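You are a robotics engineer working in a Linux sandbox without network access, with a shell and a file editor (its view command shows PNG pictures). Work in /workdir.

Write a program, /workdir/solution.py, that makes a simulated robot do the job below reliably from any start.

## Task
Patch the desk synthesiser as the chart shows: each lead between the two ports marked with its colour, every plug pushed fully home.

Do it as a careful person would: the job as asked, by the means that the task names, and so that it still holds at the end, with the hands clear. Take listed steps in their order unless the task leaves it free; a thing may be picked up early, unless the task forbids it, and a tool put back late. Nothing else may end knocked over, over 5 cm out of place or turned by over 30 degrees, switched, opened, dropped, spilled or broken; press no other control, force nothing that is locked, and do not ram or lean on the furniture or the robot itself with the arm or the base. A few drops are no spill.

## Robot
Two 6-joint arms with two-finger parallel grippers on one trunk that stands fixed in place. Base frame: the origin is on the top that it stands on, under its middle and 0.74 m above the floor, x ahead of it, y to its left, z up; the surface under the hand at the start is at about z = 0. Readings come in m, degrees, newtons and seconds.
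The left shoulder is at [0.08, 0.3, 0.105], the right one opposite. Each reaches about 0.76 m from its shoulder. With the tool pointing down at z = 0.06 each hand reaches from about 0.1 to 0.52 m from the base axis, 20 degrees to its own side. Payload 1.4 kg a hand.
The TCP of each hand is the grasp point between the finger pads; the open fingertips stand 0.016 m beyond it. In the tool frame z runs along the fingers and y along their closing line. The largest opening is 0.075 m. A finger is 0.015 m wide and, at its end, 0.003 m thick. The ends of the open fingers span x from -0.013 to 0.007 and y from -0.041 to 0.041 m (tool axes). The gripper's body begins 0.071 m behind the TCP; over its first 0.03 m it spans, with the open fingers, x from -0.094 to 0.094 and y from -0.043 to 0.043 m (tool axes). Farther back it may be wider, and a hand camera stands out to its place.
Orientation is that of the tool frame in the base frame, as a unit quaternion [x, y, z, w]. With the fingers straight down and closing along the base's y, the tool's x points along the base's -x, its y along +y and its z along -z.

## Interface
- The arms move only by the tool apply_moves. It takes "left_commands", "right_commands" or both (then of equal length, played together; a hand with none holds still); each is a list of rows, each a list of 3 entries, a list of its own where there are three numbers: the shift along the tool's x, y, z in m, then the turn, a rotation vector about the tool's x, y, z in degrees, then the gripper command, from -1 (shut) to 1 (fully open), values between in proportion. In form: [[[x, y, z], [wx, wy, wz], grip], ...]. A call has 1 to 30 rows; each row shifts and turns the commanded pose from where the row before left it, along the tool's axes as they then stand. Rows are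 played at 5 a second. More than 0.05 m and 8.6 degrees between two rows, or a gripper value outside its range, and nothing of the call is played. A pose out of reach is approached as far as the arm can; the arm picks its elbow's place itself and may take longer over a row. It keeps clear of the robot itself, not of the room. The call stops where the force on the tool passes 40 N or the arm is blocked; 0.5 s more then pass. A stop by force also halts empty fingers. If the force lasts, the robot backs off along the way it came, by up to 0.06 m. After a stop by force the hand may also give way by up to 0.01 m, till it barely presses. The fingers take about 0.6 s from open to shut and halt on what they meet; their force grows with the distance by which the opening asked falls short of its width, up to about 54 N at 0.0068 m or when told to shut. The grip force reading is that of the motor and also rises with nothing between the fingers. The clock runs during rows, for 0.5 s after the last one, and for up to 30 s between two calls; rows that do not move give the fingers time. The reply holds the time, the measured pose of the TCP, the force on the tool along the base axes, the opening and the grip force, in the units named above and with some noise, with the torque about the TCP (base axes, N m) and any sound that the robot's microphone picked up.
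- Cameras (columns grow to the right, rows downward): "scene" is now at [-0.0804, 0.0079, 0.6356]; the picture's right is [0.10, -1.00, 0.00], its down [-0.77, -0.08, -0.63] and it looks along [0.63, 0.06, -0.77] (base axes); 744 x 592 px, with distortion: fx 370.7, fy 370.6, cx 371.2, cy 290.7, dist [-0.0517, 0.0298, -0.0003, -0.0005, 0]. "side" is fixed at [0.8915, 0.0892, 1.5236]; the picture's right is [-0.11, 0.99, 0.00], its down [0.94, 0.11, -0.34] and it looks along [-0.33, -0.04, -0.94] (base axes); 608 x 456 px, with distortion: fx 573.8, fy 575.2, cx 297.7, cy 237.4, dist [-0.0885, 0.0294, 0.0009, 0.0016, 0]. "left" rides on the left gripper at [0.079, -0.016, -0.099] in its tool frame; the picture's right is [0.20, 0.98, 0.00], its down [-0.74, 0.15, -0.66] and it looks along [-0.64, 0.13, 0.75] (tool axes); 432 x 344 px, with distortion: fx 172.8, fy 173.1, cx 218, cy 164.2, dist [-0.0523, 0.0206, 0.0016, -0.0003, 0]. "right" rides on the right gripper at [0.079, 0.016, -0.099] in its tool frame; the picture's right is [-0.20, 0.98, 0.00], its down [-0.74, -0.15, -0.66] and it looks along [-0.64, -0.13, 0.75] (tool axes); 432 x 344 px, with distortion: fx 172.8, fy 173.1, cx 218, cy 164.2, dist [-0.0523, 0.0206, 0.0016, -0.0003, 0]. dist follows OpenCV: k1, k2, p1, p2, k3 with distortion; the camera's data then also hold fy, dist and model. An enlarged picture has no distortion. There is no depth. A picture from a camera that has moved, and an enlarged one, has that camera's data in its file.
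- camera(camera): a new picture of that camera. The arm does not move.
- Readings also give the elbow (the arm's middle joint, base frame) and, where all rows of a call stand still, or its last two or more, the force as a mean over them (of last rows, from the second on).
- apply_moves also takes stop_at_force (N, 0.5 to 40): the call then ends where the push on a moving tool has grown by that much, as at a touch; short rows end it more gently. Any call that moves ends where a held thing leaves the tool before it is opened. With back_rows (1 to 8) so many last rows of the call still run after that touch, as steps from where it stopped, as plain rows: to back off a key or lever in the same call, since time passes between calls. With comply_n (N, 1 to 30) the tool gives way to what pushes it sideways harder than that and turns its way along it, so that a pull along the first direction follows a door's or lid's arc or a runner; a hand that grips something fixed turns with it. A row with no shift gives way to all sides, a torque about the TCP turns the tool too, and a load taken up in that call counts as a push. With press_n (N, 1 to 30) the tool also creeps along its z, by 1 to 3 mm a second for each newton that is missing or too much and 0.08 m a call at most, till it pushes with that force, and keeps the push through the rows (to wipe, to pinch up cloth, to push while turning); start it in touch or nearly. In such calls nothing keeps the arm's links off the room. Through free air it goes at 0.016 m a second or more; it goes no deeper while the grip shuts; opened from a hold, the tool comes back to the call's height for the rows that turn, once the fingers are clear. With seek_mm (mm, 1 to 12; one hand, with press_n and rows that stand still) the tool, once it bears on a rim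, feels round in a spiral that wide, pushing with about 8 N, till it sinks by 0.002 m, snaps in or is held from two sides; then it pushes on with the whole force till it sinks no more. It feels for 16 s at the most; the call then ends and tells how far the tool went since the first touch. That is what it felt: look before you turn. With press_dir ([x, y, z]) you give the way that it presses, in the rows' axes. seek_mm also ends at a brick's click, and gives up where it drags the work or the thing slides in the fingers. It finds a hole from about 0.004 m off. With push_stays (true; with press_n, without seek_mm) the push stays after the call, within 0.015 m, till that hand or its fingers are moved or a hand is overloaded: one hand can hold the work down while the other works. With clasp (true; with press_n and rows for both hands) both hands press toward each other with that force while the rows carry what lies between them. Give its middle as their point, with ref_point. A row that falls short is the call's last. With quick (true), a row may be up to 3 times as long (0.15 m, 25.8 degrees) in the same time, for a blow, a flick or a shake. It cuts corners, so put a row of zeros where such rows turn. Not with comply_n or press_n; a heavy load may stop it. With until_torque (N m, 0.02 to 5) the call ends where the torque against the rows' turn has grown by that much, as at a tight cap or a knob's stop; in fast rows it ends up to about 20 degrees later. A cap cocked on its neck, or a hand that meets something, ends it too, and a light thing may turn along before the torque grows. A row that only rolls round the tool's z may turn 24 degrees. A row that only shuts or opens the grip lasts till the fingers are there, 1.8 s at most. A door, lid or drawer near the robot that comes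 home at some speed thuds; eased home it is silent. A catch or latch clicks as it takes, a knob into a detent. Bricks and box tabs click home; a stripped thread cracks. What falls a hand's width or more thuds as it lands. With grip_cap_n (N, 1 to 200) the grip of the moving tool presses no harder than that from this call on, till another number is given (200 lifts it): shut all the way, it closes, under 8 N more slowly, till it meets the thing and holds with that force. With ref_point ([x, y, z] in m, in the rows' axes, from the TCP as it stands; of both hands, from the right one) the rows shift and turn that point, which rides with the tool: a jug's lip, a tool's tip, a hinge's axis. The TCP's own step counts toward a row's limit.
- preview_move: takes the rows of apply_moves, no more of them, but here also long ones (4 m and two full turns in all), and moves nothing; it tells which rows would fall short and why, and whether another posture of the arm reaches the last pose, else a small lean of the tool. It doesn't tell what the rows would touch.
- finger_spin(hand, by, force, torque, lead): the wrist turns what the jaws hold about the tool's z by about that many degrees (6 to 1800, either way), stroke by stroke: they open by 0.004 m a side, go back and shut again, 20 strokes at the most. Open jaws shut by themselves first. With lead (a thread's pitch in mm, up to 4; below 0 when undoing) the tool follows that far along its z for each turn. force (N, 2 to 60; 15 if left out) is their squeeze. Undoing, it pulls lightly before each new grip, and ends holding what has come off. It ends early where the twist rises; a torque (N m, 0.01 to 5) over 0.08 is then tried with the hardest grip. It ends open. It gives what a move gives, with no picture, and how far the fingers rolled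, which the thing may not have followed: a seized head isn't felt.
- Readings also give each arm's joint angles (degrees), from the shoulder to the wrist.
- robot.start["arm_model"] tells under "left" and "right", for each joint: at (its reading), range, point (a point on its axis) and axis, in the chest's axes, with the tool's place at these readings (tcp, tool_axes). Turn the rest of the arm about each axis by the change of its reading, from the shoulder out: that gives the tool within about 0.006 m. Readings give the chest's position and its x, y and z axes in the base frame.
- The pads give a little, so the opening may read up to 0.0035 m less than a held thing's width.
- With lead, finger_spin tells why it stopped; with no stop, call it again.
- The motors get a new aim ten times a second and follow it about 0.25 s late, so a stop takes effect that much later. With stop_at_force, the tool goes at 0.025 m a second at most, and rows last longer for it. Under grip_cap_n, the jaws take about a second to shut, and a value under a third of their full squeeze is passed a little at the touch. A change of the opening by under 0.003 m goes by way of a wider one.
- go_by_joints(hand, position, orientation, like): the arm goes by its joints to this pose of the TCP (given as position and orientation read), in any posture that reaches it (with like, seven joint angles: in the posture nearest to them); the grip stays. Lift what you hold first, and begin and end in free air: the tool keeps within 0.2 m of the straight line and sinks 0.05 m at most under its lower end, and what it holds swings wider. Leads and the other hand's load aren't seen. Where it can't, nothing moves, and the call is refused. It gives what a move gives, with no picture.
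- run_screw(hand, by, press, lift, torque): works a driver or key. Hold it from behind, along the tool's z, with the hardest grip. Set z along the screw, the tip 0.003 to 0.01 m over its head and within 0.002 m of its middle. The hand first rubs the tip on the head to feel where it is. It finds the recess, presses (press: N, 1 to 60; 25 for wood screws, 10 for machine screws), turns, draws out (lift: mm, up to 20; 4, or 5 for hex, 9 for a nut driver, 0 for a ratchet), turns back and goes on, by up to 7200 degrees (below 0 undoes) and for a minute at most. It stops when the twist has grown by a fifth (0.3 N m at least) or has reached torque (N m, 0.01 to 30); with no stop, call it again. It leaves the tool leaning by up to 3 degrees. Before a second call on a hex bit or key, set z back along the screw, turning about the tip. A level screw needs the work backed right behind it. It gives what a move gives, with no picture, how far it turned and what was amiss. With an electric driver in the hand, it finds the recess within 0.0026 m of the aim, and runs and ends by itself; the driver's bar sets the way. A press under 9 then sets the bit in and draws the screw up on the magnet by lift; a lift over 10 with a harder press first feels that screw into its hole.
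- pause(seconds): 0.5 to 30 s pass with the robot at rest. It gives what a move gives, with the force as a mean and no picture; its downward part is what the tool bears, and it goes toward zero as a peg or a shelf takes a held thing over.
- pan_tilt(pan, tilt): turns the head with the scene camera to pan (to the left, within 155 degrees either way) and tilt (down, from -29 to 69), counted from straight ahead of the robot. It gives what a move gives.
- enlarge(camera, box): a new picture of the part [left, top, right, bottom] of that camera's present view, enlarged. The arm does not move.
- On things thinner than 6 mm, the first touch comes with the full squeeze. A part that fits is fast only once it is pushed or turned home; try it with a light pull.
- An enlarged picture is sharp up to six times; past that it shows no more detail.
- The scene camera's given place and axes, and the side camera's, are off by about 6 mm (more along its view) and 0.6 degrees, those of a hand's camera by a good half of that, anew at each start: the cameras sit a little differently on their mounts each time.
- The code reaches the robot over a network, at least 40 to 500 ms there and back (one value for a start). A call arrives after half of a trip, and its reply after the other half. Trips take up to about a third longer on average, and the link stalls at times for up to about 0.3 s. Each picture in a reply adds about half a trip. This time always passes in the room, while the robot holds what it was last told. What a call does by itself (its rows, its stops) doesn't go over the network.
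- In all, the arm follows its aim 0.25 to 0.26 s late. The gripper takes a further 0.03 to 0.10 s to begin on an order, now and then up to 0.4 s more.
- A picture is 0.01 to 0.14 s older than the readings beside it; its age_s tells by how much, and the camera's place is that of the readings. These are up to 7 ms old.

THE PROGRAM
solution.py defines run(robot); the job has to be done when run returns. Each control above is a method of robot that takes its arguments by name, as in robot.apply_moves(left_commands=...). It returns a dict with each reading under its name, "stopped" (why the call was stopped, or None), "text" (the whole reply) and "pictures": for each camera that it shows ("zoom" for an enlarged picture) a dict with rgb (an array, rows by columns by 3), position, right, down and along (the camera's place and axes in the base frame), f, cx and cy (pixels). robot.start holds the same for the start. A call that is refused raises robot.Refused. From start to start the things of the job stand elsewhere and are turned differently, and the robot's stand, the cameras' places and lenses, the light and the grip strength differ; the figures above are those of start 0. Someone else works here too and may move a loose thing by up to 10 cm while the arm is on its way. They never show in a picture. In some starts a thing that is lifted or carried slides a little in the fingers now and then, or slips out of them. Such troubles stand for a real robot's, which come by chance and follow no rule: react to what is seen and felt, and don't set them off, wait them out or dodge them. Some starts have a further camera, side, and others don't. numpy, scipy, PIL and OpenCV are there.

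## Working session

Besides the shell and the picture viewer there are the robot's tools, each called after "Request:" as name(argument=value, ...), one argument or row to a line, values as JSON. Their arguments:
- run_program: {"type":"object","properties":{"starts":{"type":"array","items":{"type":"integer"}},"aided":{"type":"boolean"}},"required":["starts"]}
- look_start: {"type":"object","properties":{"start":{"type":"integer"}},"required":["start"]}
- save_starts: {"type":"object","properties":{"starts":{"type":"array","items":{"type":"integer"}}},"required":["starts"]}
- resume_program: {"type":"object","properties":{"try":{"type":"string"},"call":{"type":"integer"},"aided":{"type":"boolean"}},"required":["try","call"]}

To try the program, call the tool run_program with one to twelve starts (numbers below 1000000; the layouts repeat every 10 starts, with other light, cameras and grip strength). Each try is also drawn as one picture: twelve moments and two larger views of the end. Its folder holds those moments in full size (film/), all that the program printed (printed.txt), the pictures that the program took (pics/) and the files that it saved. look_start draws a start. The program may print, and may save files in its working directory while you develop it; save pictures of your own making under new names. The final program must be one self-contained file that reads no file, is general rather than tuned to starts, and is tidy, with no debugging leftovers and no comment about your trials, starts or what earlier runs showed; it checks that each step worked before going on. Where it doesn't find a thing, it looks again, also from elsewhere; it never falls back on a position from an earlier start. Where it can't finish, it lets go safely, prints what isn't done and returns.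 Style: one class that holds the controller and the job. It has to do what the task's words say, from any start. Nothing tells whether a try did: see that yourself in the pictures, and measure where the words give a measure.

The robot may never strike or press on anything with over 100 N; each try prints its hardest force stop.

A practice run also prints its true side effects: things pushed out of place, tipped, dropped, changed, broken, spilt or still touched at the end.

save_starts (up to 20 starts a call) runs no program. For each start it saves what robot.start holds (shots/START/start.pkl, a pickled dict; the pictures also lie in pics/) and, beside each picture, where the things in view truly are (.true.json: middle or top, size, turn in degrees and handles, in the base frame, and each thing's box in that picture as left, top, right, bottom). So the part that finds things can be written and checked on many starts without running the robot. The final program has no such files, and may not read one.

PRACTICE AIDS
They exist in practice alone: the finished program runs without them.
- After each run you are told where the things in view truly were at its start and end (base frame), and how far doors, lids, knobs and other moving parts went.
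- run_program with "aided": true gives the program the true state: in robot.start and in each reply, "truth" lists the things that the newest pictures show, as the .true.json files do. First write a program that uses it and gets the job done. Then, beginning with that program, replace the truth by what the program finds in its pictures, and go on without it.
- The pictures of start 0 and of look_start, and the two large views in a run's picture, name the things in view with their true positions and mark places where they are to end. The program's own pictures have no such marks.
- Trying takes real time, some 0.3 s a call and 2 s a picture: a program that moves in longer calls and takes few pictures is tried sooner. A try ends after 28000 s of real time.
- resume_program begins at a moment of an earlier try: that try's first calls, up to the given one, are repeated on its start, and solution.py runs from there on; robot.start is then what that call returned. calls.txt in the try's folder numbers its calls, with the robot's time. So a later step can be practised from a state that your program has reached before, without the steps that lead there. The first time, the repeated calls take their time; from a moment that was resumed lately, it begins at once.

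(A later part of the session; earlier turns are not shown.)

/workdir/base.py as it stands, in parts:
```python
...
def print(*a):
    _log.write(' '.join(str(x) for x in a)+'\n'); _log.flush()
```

```bash
cd /workdir && cat dev.py x1.py x5.py mk.sh lg.py part.sh sn.py show.py ed.py off.py; ls; ls runs | tail -20; df -h . | tail -1
```

```text
import pickle as _pk, time as _time, os as _os, traceback as _tb
np.set_printoptions(precision=4,suppress=True,linewidth=250)
_log=open('log.txt','w'); _t0=_time.time()
def log(*a):
    _log.write(' '.join(str(x) for x in a)+'\n'); _log.flush()
_limit=[1e9]
class _Spy:
    def __init__(s,r): s.r=r; s.start=r.start; s.Refused=r.Refused; s.n=0; s.truth=None
    def __getattr__(s,k):
        def f(**kw):
            if _time.time()-_t0>_limit[0]: raise RuntimeError('late')
            out=getattr(s.r,k)(**kw); s.n+=1
            if out.get('truth'): s.truth=out['truth']
            if k=='apply_moves':
                extra=[l for l in out['text'].split('\n') if l.strip() and not l.startswith(('left_','right_','chest','head','time','stops so far')) and 'allow a turn' not in l]
                if extra: log('      TEXT',s.n,extra)
            return out
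        return f
def _truth(self,colour,near=None):
    t=[x for x in self.robot.truth or [] if x['name']==colour+' patch plug']
    if near is not None: t=sorted(t,key=lambda x:norm(np.array(x['centre'])-near))[:1]
    return [(list(map(float,x['centre'])),x.get('tilt')) for x in t]
def _wrap(name,after=None,before=None):
    f=getattr(Patcher,name,None)
    if f is None: return
    def g(self,*a,**k):
        if before: before(self,*a,**k)
        r=f(self,*a,**k)
        if after: after(self,r,*a,**k)
        return r
    setattr(Patcher,name,g)
def _short(x):
    if isinstance(x,list): return x[0].colour
    if hasattr(x,'hand'): return x.hand
    if hasattr(x,'mate'): return f'{x.colour}@{x.point} ax {None if x.axis is None else x.axis.round(2)} port {x.port}'
    if isinstance(x,float): return round(x/DEG)
    return x
def _stamp(self): return '[#%d t%.0f r%.0f]'%(self.robot.n,self.reading['time'],_time.time()-_t0)
for _n in ('calibrate','study_chart','enter','seat','push','survey','hand_over','set_down','let_go','take','advance','hang','catch','hover','line_up','insert'):
    _wrap(_n,before=lambda self,*a,_n=_n,**k: log(_stamp(self),_n,*map(_short,a)))
def _looked(self,v,*a): v.n=self.robot.n; v.sig=int((v.rgb*255).round().astype(int).sum())
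_wrap('look',_looked)
_wrap('register',lambda self,r,v,*a: log('      reg',v.n,r,(1000*((v.frame-v.f0)@[0,0,.125,1])[:3]).round(1)),lambda self,v,*a: setattr(v,'f0',v.frame))
_wrap('read_chart',lambda self,r,v: (log('chart',v.n,r,self.wanted,None if self.chart is None else (self.chart[:3,3],self.chart[0,1]/DEG)),_dump(self,'chart',[v],None)))
_os.makedirs('fits',exist_ok=True)
def _state(self): return {k:v for k,v in self.__dict__.items() if k not in('robot','reading','lenses','marks')}
def _dump(self,kind,views,args):
    vs=[SimpleNamespace(**{k:x for k,x in v.__dict__.items() if k not in('rgb','layers')}) for v in views]
    _dump.k=getattr(_dump,'k',0)+1
    _pk.dump((kind,vs,args,self.robot.truth,_state(self)),open('fits/%04d_%s_%d.pkl'%(self.robot.n,kind,_dump.k),'wb'))
def _fit(f): return f'c {f.point-0.004*f.axis} ax {f.axis.round(2)} tilt {np.degrees(np.arccos(-f.axis[2])):.0f} dr {(f.drift*1000).round(1)} sc {f.body:.2f} {f.shaft:.2f}'
_depth=[0]
def _edge(self,f,views,colour,point,axis,ties=(),*a,**k):
    if not _depth[0]:
        log('      fit',[v.n for v in views],_fit(f),_truth(self,colour,f.point)); _dump(self,'fit',views,(colour,point,axis,ties,[f]))
_wrap('edge_fit',_edge)
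def _spotted(self,f,view,colour,resting):
    _depth[0]=0; log('      ray',view.n,colour,_fit(f),_truth(self,colour,f.point)); _dump(self,'ray',[view],(colour,resting,[f]))
_wrap('fit_on_ray',_spotted,lambda *a: _depth.__setitem__(0,1))
def _refitted(self,f,views,plug):
    _depth[0]=0; log('      refit',[v.n for v in views],_fit(f),_truth(self,plug.colour,f.point)); _dump(self,'refit',views,(plug,[f]))
_wrap('refit',_refitted,lambda *a: _depth.__setitem__(0,1))
_wrap('plan',lambda self,r,plug: log('    plan',_short(plug),'goal',plug.goal,'->',r.arm.hand,'slant %.0f angle %.0f cost %.1f'%(r.slant/DEG,r.angle/DEG,r.cost)))
_wrap('gauge',lambda self,r,plug: log('    gauge',self.robot.n,plug.colour,plug.port,plug.home,'h %.1f sc %.2f'%(r[0]*1000,r[1]),_truth(self,plug.colour,plug.point)))
_wrap('bear',lambda self,r,arm,goal,F: log('        bear',self.robot.n,F,'tip',(1000*(self.tip(arm)-PANEL_Z*Z)).round(1),'F',self.reading[arm.hand+'_ft_force']))
_wrap('sight_held',lambda self,r,arm,*a: log('      held',(1000*self.middle(arm.grasp)).round(1),'slant %.1f skew %.1f'%(np.arctan2(arm.grasp.axis[0],arm.grasp.axis[2])/DEG,arm.grasp.axis[1]/DEG),'' if not a else ('miss',(1000*(self.tip(arm)-r)).round(1)),arm.grasp.shown,'q',(self.joints(arm)/DEG).round()))
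def _steered(self,r,arm,now,goal,*a):
    T=self.tool(arm); h=arm.hand
    log('        steer',self.robot.n,(1000*(goal-now)[:3,3]).round(1),'moved',(1000*(T-self._was)[:3,3]).round(1),'lag',((self.solve(arm,arm.command)-self.joints(arm))/DEG).round(1),'F',self.reading[h+'_ft_force'])
_wrap('steer',_steered,lambda self,arm,*a: setattr(self,'_was',self.tool(arm)))
_wrap('set_fingers',lambda self,r,arm,*a,**k: log('      fingers',self.robot.n,a,self.opening(arm),self.reading[arm.hand+'_grasp_force']))
def save(self,name):
    d=dict(self.__dict__); d.pop('robot'); _pk.dump(d,open(f'state_{name}.pkl','wb')); log(_stamp(self),'SAVED',name)
def restore(robot,path):
    P=Patcher.__new__(Patcher); P.__dict__.update(_pk.load(open(path,'rb'))); P.robot=_Spy(robot)
    return P
Patcher.note=lambda self,s: log(_stamp(self),'SETBACK',s)
def _snap(self,*a):
    _snap.k=getattr(_snap,'k',0)+1; save(self,'%d'%self.robot.n)
_wrap('advance',before=_snap)

_os.makedirs('snaps',exist_ok=True)
def snap(self,tag,at=None,r=0.2):
    v=self.look('scene',self.synth[:3,3]+0.12*Z if at is None else at,r)
    cv2.imwrite('snaps/%04d_%s.jpg'%(self.robot.n,tag),(v.rgb[...,::-1]*255).astype('u1'))
def snapping(*names):
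    for n in names: _wrap(n,lambda self,*a,n=n,**k: snap(self,n))
_wrap('dip',lambda self,r,*a: log('      dip',r))
_wrap('travel',lambda self,r,arm,goal: log('        travel',self.robot.n,arm.hand,(goal/DEG).round(),'span %.3f'%self.span(arm,self.tool(arm)),'open',self.opening(arm)))
def _hung(self,f,views,colour,spot,steps):
    _depth[0]=0; arm=self.arms[views[0].camera]
    log('      hanging',[v.n for v in views],_fit(f),_truth(self,colour,f.point),'off',(1000*(self.middle(f)+f.drift*[1,0,1]-out_of(self.tool(arm),PINCH))*[1,-arm.side,1]).round()); _dump(self,'hang',views,(colour,spot,[f]))
_wrap('spot_hanging',_hung,lambda *a: _depth.__setitem__(0,1))
_fails=[0,2]
def _note(self,s):
    log(_stamp(self),'SETBACK',s); snap(self,'setback'); _fails[0]+=1
    if _fails[0]>=_fails[1]: raise RuntimeError('enough')
Patcher.note=_note
def run(robot):
  try:
    _fails[1]=7
    P=Patcher(_Spy(robot))
    _wrap('prepare',lambda self,r:(save(self,'prep'),log('synth',self.synth[:3,3],self.synth[1,0]/DEG,[a.errors[9:11] for a in self.arms.values()])))
    snapping('catch','hand_over','enter','let_go')
    _limit[0]=4200
    P.work()
    log('all' if all(p.home for p in P.plugs) else 'not done',_stamp(P))
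  except Exception: log(_tb.format_exc())
def run(robot):
  try:
    P=restore(robot,'/workdir/runs/023_start3/state_15.pkl')
    snapping('hang','catch','hover','enter','leave')
    P.patch(['blue'])
  except Exception: log(_tb.format_exc())
#!/bin/bash
cd /workdir; cat src/[a-z]_*.py dev.py $1 > solution.py; python3 -m py_compile solution.py && echo built
"""one-line story of each try"""
import sys,glob,re
short={'does not go into its port':'noentry','does not keep still':'notstill','is not between the fingers':'missed','does not show':'noshow','is no longer where it was':'gone','sits too askew in the fingers':'askew','lies where no hand can take it':'notake','has slipped from':'SLIP','ports do not show':'nopanel','was not found':'notfound','come out':'stuck'}
for d in sorted(glob.glob(f'runs/{sys.argv[1]}'+('' if '_' in sys.argv[1] else '*')),key=lambda d:int(d.split('start')[-1])):
    out=[]; L=open(d+'/log.txt').read().split('\n'); lastt=''; col=''
    for l in L:
        m=re.match(r'\[#(\d+) t(\d+) r(\d+)\] (\w+) ?(.*)',l)
        if m:
            k=m[4]; last=m
            if k=='advance' and m[5]!=col: col=m[5]; out.append('\n  '+col)
            if k=='take': out.append('%sT'%m[1])
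            elif k=='enter': out.append('%sE%s%s'%(m[1],m[5][0],m[5].split()[1]))
            elif k in('catch','hand_over','set_down'): out.append(m[1]+k[0].upper())
            elif k=='SETBACK': out.append('%s!%s'%(m[1],next((v for s,v in short.items() if s in m[5]),m[5][4:90])))
        elif 'gauge' in l and 'File' not in l and 'self.' not in l:
            w=l.split()
            if w[4][0]=='F' or float(w[6])>1 or float(w[8])<.3: out.append('(%s%s %s %s)'%(w[4][0],w[3],w[6],w[8][1:]))
        elif 'TEXT' in l and "['heard: snap']" not in l:
            t=re.sub(r'\d+','',l)[:40]
            if t!=lastt: out.append('<%s>'%l.strip()[5:80])
            lastt=t
        elif re.match(r'\w*(Error|Refused)',l) or l.startswith('not done') or l.startswith('all '): out.append(l[:100])
    print(d[9:],'t',last[2],'r',last[3],' '.join(out))
#!/bin/bash
# part.sh run from to [width]
awk -v a=$2 -v b=$3 '/^\[#/{n=substr($1,3)+0} n>=a && n<b' runs/$1/log.txt | grep -v -E "SAVED|advance" | sed -e 's/  */ /g' -e 's/array//g' -e 's/\[ /[/g' -e 's/ \]/]/g' | cut -c1-${4:-150}
"""sn.py cols WxH run:key ... (key: substring, or -N for the last N)"""
import sys,glob,tools,cv2
cols,size=sys.argv[1:3]; size=tuple(map(int,size.split('x'))); ims=[]
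for a in sys.argv[3:]:
    run,_,keys=a.partition(':')
    for d in sorted(glob.glob(f'runs/{run}' if '_' in run else f'runs/{run}_*')):
        fs=sorted(glob.glob(d+'/snaps/*'))
        fs=fs[int(keys):] if keys.startswith('-') else [f for f in fs if any(k in f.split('/')[-1] for k in keys.split(','))]
        for f in fs:
            im=cv2.resize(cv2.imread(f)[80:,50:-50],size,interpolation=3); cv2.putText(im,d.split('start')[-1]+':'+f.split('/')[-1][:-4].lstrip('0'),(2,13),0,.45,(0,255,255)); ims.append(im)
tools.mont(ims,'tmp/o.png',int(cols))
"""show.py cols run:from-to[:step] ..."""
from off import *
import sys
ims=[]; size=int(os.environ.get('S',250))
for a in sys.argv[2:]:
  run,rng,*st=a.split(':'); lo,hi=map(int,rng.split('-'))
  for f in [f for f in sorted(glob.glob(f'runs/{run}/fits/*')) if lo<=int(f.split('/')[-1][:4])<=hi][::int(st[0]) if st else 1]:
    P,kind,vs,args,truth=load(f)
    for fit in args[-1]:
        for v in vs:
            g=SimpleNamespace(**fit.__dict__); g.point=g.point+getattr(g,'drift',0)*(v.camera in HANDS)
            im=draw(P,v,[g],size=size); cv2.putText(im,run.split('start')[1]+':'+f.split('/')[-1][:4],(2,size-5),0,.5,(0,255,255)); ims.append(im)
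tools.mont(ims,'tmp/o.png',int(sys.argv[1]))
import re,glob
def rep(old,new,n=1):
    hits=[f for f in sorted(glob.glob('/workdir/src/[a-z]_*.py')) if old in open(f).read()]
    assert hits,('missing',old[:70])
    assert n==0 or sum(open(f).read().count(old) for f in hits)==n,('count',old[:70])
    for f in hits:
        s=open(f).read(); open(f,'w').write(s.replace(old,new))
def meth(name,new):
    """replace a whole method"""
    for f in sorted(glob.glob('/workdir/src/[a-z]_*.py')):
        s=open(f).read()
        m=re.search(r'(    @staticmethod\n)?    def '+name+r'\(.*?(?=^    (def|@|#) ?|^def |\Z)',s,re.S|re.M)
        if m and (m.start()==0 or s[m.start()-1]=='\n'):
            open(f,'w').write(s[:m.start()]+(new.strip('\n')+'\n\n' if new.strip() else '')+s[m.end():]); return
    raise Exception('no '+name)
"""offline helpers"""
import numpy as np, cv2, pickle, glob, json, time, os, tools
np.set_printoptions(precision=4,suppress=True,linewidth=170)
exec(''.join(open(f).read() for f in sorted(glob.glob('/workdir/src/[a-z]_*.py'))))
class Fake:
    def __init__(s,st): s.start=pickle.load(open(f'/workdir/shots/{st}/start.pkl','rb'))
def mkview(P,cam,p,frame=None,hands=()):
    return SimpleNamespace(camera=cam,frame=P.camera_pose(p) if frame is None else frame,rgb=p['rgb'].astype('f4')/255,f=p['f'],centre=np.array([p['cx'],p['cy']]),layers={},hands=list(hands))
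def draw(P,v,fits,size=300,half=0.05,at=None):
    c=project(v,fits[0].point if at is None else at); r=half*v.f/max(into(v.frame,fits[0].point if at is None else at)[2],.03); k=size/2/r
    M=np.array([[k,0,size/2-k*c[0]],[0,k,size/2-k*c[1]]])
    im=cv2.warpAffine((v.rgb[...,::-1]*255).astype('u1'),M,(size,size),flags=2)
    for f in fits:
        pl,_,_=P.outline(f.point,f.axis,v.frame[:3,3])
        for u,h in zip(project(v,pl),P.hidden(v,pl)):
            cv2.circle(im,tuple(np.clip((M@[*u,1]*16),-1e6,1e6).astype(int)),16,(255,255,0) if h else (255,0,255),-1,16,4)
    if fits and hasattr(fits[0],'body'): cv2.putText(im,'%.2f %.2f'%(fits[0].body,fits[0].shaft),(2,14),0,.5,(0,255,255))
    return im
_pics={}
def picture(run,v):
    if run not in _pics:
        _pics[run]=[(f[:-5]+'.png',json.load(open(f))) for f in sorted(glob.glob(run+'/pics/*zoom.json'))]
    c=[f for f,j in _pics[run] if abs(j['f']-v.f)<.06 and abs(j['cx']-v.centre[0])<.06 and abs(j['cy']-v.centre[1])<.06]
    if len(c)>1 and hasattr(v,'sig'): c=[f for f in c if abs(int(cv2.imread(f).astype(int).sum())-v.sig)<50] or c
    return cv2.imread(c[-1])[...,::-1].astype('f4')/255
def load(f):
    kind,vs,args,truth,state=pickle.load(open(f,'rb')); P=Patcher.__new__(Patcher); P.__dict__.update(state)
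    for v in vs: v.rgb=picture(f.split('/fits/')[0],v); v.layers={}
    return P,kind,vs,args,truth
def state(f):
    P=Patcher.__new__(Patcher); P.__dict__.update(pickle.load(open(f,'rb'))); return P
def put(P,arm,q,opening=None):
    T=P.chain(arm,q)[0]; arm.command=T; P.reading=dict(P.reading)
    P.reading[arm.hand+'_position']=T[:3,3]; P.reading[arm.hand+'_orientation']=Rotation.from_matrix(T[:3,:3]).as_quat()
    if opening is not None: P.reading[arm.hand+'_gripper_width']=opening
__pycache__
base.py
c1.py
c2.py
c3.py
c4.py
c5.py
cab.py
cal0.py
cal1.py
dev.py
e1.py
e2.py
e3.py
e4.py
e5.py
e6.py
e7.py
e8.py
e9.py
ed.py
f2.py
f3.py
f4.py
fake.py
film.py
geo0.py
geo1.py
h1.py
h10.py
h11.py
h2.py
h3.py
h4.py
h5.py
h6.py
h7.py
h8.py
h9.py
lg.py
lg.sh
mk.sh
off.py
p1.py
part.sh
pics
plot.py
pv.py
runs
shots
show.py
sn.py
solution.py
src
src_v1
src_v2
src_v3
start0
t1.py
t10.py
t2.py
t3.py
t4.py
t5.py
t6.py
t7.py
t8.py
t9.py
tmp
tools.py
vis.py
x1.py
x2.py
x3.py
x4.py
x5.py
x6.py
x7.py
026_start6
026_start7
026_start8
026_start9
027_start11
027_start2
027_start4
027_start5
027_start7
027_start9
028_start0
028_start1
028_start2
028_start3
028_start4
028_start5
028_start6
028_start7
028_start8
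028_start9
/dev/vda        252G   14G   68G  18% /
```

```bash
cd /workdir && python3 lg.py 028
```

```text
start0 t 1765 r 4166 
  blue 48T 61C 81Er3 (F3 12.5 .31) 121El13 152T 167El10 
  white 208T 219C 239H 245C 275Er4 (F4 12.8 .60) 305El14 347T 362Er7 
  green 407T 420C 439H 445C 456!noshow 460C 464!noshow 469C 473!noshow 477S 491T 502C 517H 523C 553Er1 589El9 (F9 12.0 .47) 617T 632Er3 
  red 694T 710C 740El6 785Er5 
  yellow 826T 839C 874El9 921Er8 (F8 12.2 .45) 982T 
  orange 1012T 1025C 1050El12 1083Er2 RuntimeError: late
start1 t 1324 r 2953 
  blue 47T 60C 85El13 122Er3 (F3 12.8 .43) 151T 166El10 
  white 218T 232C 262Er3 (F3 12.2 .45) 328El14 (F14 9.8 .51) 364T 389T 405El7 
  green 459T 472C 487H 493C 528El9 (F9 12.0 .49) 558Er1 591T 606El3 
  red 644T 657C 661!noshow 665C 669!noshow 673C 677!noshow 681S 695T 705C 720H 726C 730!noshow 734C 739!noshow 743C 747!noshow 751S 765T 778C 785!noshow RuntimeError: enough
start2 t 1578 r 3811 
  blue 50T 64C 89El13 149Er4 (F4 12.5 .39) 190T 205Er10 
  white 242T 256C 281Er4 (F4 -0.5 .54) 323El14 366T 381Er7 (F7 5.2 .44) 421T 
  green 450T 463C 483H 489C 510El9 (F9 11.5 .53) 540Er1 575T 590Er3 
  red 627T 633!notake 647T 660C 690Er5 721El9 (F9 12.8 .68) 749T 766El6 
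  yellow 803T 816C 841El9 919!noentry 926El9 (F9 2.8 .60) 981Er8 1043!noentry (F9 2.8 .60) 1050Er8 1122!noentry (F9 3.0 .62) 1127S 1135T 1153C 1157!noshow 1161C 1165!noshow 1169C 1173!noshow RuntimeError: enough
start3 t 1589 r 3800 
  blue 48T 61C 73!missed 77C 102El13 138Er3 (F3 11.0 .44) 168T 183El10 
  white 226T 240C 284H 290C 315Er4 (F4 13.2 .48) 345El14 380T 396Er7 
  green 490T 504C 529Er1 562El9 (F9 11.0 .48) 600T 616El3 
  red 655T 668C 672!noshow 676C 716Er5 748El9 (F9 12.0 .49) 798T 816El6 
  yellow 858T 871C 906El9 939Er8 
  orange 986T 1005C 1035El12 1069Er2 all [#1114 t1600 r3835]
start4 t 1162 r 2687 
  blue 46T 62C 91El13 125Er4 (F4 11.2 .44) 165T 182Er10 
  white 231T 242C 257H 263C 284Er4 406!noentry 413Er4 533!noentry 535H 541C 552!noshow 556C 582!noshow 586C 607!noshow 611S 625T 635C 646!noshow 650C 661!noshow RuntimeError: enough
start5 t 1888 r 4210 
  blue 47T 63C 88El13 131Er6 (F6 12.0 .54) 163T <178 ['the left upper arm leant on something, up to 10 N']> 180El10 
  white 224T 239C 243!noshow 247C 251!noshow 255C 259!noshow 263S 276T 289C 309El14 345Er3 (F3 11.2 .51) 385T 400El7 
  green 443T 454C 474H 480C 506El12 (F12 11.5 .45) 564Er1 597T 613El3 
  red 648T 661C 686Er5 717El12 (F12 11.5 .64) 745T 761El6 
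  yellow 799T 812C 837El9 (F9 3.3 .66) 875Er8 (F8 11.5 .51) 917T (F9 3.3 .66) 947T (F9 3.8 .64) 975T (F9 3.5 .66) 1004T (F9 3.5 .65) 1033T (F9 3.3 .66) 1061T (F9 24.8 .00) 1091T 1108C 1112!noshow 1116C 1132!noshow 1136C 1140!noshow 1144S RuntimeError: late
start6 t 1034 r 2812 
  blue 48T 61C 86El13 120Er4 (F4 12.0 .35) 169T 183Er10 
  white 235T 249C 274Er4 (F4 12.0 .51) 318El14 361T 377Er7 
  green 417T 431C 461Er1 498El9 (F9 12.2 .38) 530T 547Er3 669!noentry <673 ['heard: pop']> (T1 13.2 .08) 676Er3 798!noentry (T1 23.2 .09) 803S 813!nopanel (T1 -2.0 .00) 822!nopanel 830!nopanel 838!nopanel 846!nopanel RuntimeError: enough
start7 t 617 r 918 
  blue 47T 60C 95Er4 (F4 11.5 .30) 134El13 169T 183Er10 
  white 219T 230C 234!noshow 238C 242!noshow 246C 250!noshow 254S 268T 281C 285!noshow 289C 293!noshow 297C 302!noshow 306S 320T 323!notake RuntimeError: enough
start8 t 921 r 1935 
  blue 48T 65C 90El13 128Er4 (F4 11.8 .39) 174T 189Er10 
  white 227T 240C 284!notstill 288C 295!noshow 299C 319H 325C 356!noshow 360C 390!noshow 394C 430!noshow 434S 448T 459C 503!notstill 508C 533!noshow RuntimeError: enough
start9 t 1731 r 4117 
  blue 53T 66C 91Er3 (F3 12.2 .35) 128El13 165T 181El10 
  white 238T 252C 282Er4 (F4 12.5 .43) 352El14 384T 400Er7 
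  green 457T 470C 494H 500C 520El9 602!noentry 609El9 (F9 11.8 .52) 649Er1 686T 703Er3 
  red 742T 755C 780El6 822Er5 
  yellow 866T 879C 909El9 996Er8 (F8 10.0 .56) 1059T 
  orange 1087T 1100C 1125El12 RuntimeError: late
```

```bash
cd /workdir && S=300 python3 show.py 6 028_start7:234-262 028_start1:661-690 028_start0:456-473 028_start5:243-259 028_start2:1157-1173 028_start4:552-580 && python3 -c "
import cv2; print(cv2.imread('tmp/o.png').shape)"
```

```text
(2100, 1800, 3)
```

View /workdir/tmp/o.png

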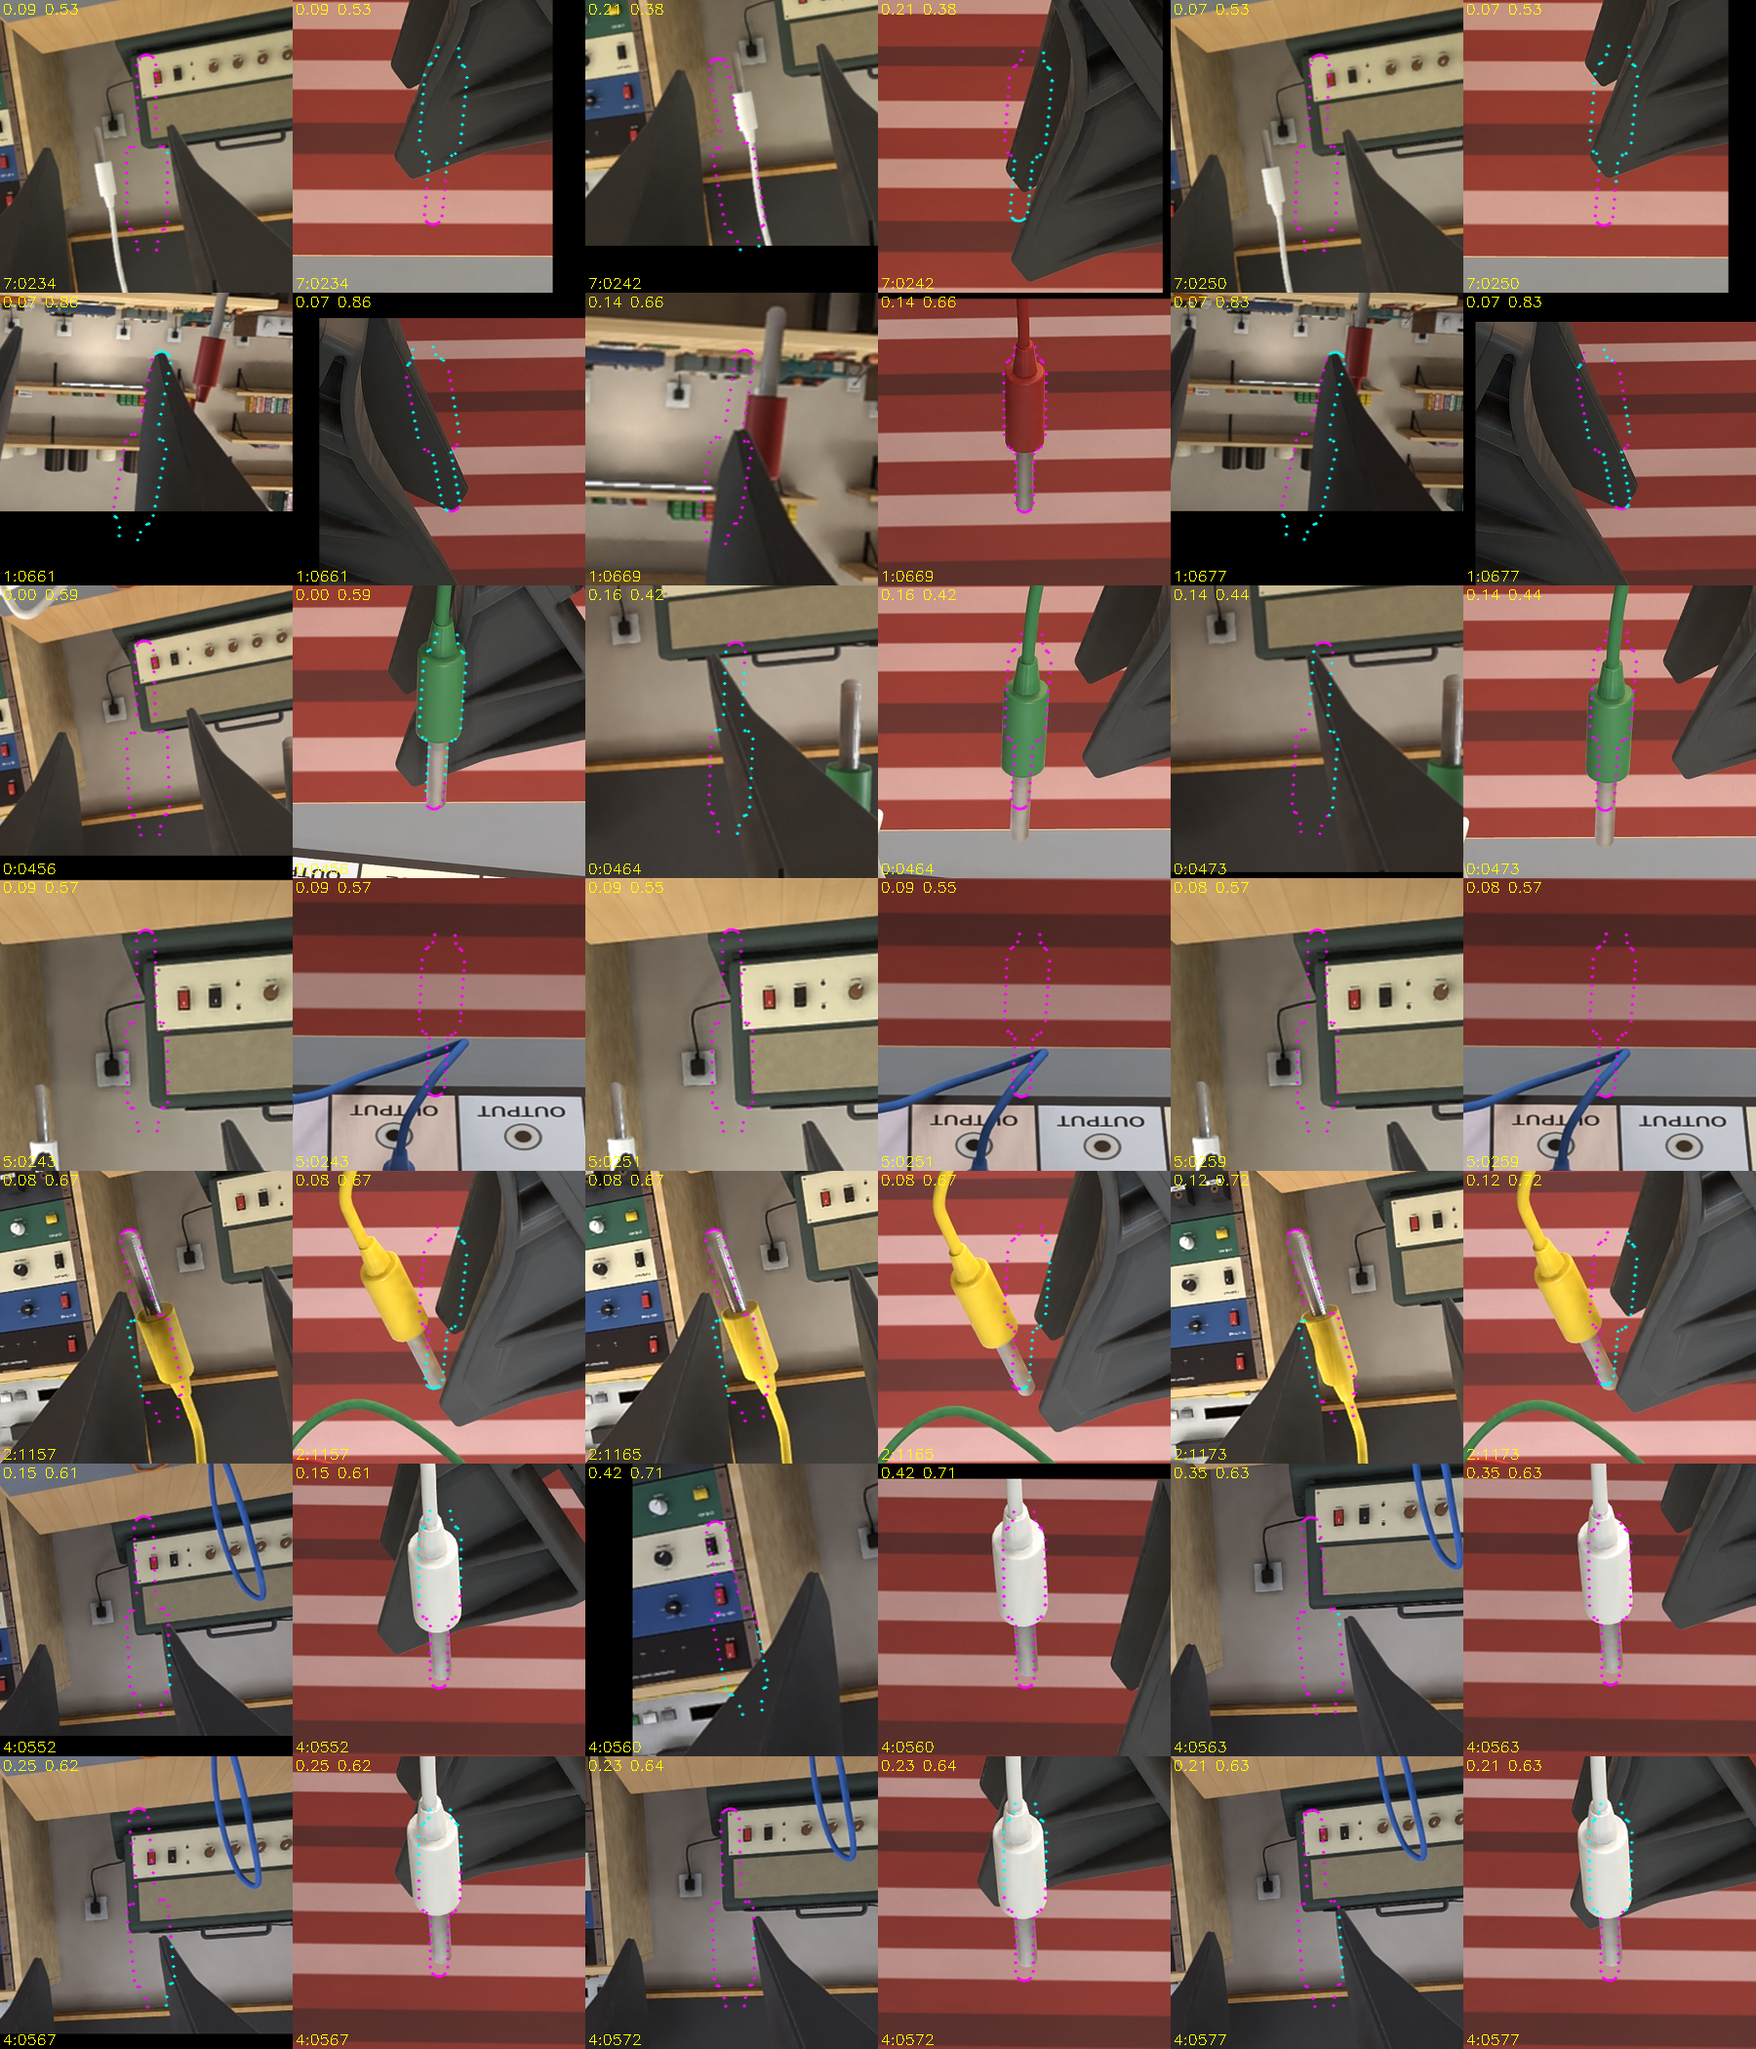

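```bash
cd /workdir && ls runs/028_start7/snaps runs/028_start5/snaps | head -80; python3 sn.py 4 440x350 028_start7:setback 028_start5:0244,0252,1113 028_start1:0662,0731,0786 028_start0:0457 028_start2:1158 028_start4:0553,0647 028_start8:0285,0296,0357 && python3 -c "
import cv2; print(cv2.imread('tmp/o.png').shape)"; grep hanging runs/028_start7/log.txt | tail -8 | cut -c1-260
```

```text
runs/028_start5/snaps:
0081_catch.jpg
0114_enter.jpg
0128_let_go.jpg
0150_enter.jpg
0161_let_go.jpg
0203_enter.jpg
0217_let_go.jpg
0244_setback.jpg
0247_let_go.jpg
0252_setback.jpg
0255_let_go.jpg
0260_setback.jpg
0263_let_go.jpg
0270_let_go.jpg
0302_catch.jpg
0329_enter.jpg
0342_let_go.jpg
0372_enter.jpg
0383_let_go.jpg
0422_enter.jpg
0436_let_go.jpg
0472_catch.jpg
0480_hand_over.jpg
0499_catch.jpg
0551_enter.jpg
0561_let_go.jpg
0580_enter.jpg
0595_let_go.jpg
0627_enter.jpg
0641_let_go.jpg
0679_catch.jpg
0700_enter.jpg
0714_let_go.jpg
0733_enter.jpg
0743_let_go.jpg
0779_enter.jpg
0792_let_go.jpg
0830_catch.jpg
0854_enter.jpg
0872_let_go.jpg
0904_enter.jpg
0915_let_go.jpg
0945_let_go.jpg
0973_let_go.jpg
1002_let_go.jpg
1031_let_go.jpg
1059_let_go.jpg
1087_let_go.jpg
1113_setback.jpg
1116_let_go.jpg
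1133_setback.jpg
1136_let_go.jpg
1141_setback.jpg
1144_let_go.jpg

runs/028_start7/snaps:
0088_catch.jpg
0120_enter.jpg
0131_let_go.jpg
0153_enter.jpg
0167_let_go.jpg
0198_enter.jpg
0212_let_go.jpg
0235_setback.jpg
0238_let_go.jpg
0243_setback.jpg
0246_let_go.jpg
0251_setback.jpg
0254_let_go.jpg
0262_let_go.jpg
0286_setback.jpg
0289_let_go.jpg
0294_setback.jpg
0297_let_go.jpg
0303_setback.jpg
0306_let_go.jpg
0314_let_go.jpg
0324_setback.jpg
(1750, 1760, 3)
      hanging [249, 250] c [ 0.3882 -0.0615  0.2618] ax [-0.15  0.   -0.99] tilt 9 dr [0.  0.2 0.3] sc 0.07 0.53 [([0.439, 0.119, 0.264], 3)] off [-12.  -1.   9.]
[#250 t446 r664] SETBACK the hanging white plug does not show
      hanging [284, 285] c [ 0.389  -0.06    0.2611] ax [-0.15  0.01 -0.99] tilt 9 dr [1.  0.4 1.6] sc 0.07 0.53 [([0.458, 0.109, 0.272], 20)] off [-11.  -1.   9.]
[#285 t527 r789] SETBACK the hanging white plug does not show
      hanging [292, 293] c [ 0.3821 -0.0525  0.2605] ax [ 0.1   0.   -0.99] tilt 6 dr [0.3 0.2 0.7] sc 0.04 0.51 [([0.458, 0.109, 0.272], 20)] off [-21.   5.   7.]
[#293 t548 r815] SETBACK the hanging white plug does not show
      hanging [301, 302] c [ 0.3818 -0.054   0.2609] ax [ 0.1   0.01 -1.  ] tilt 6 dr [1.5 0.6 2.1] sc 0.04 0.50 [([0.458, 0.109, 0.272], 20)] off [-21.   5.   6.]
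[#302 t571 r846] SETBACK the hanging white plug does not show
```

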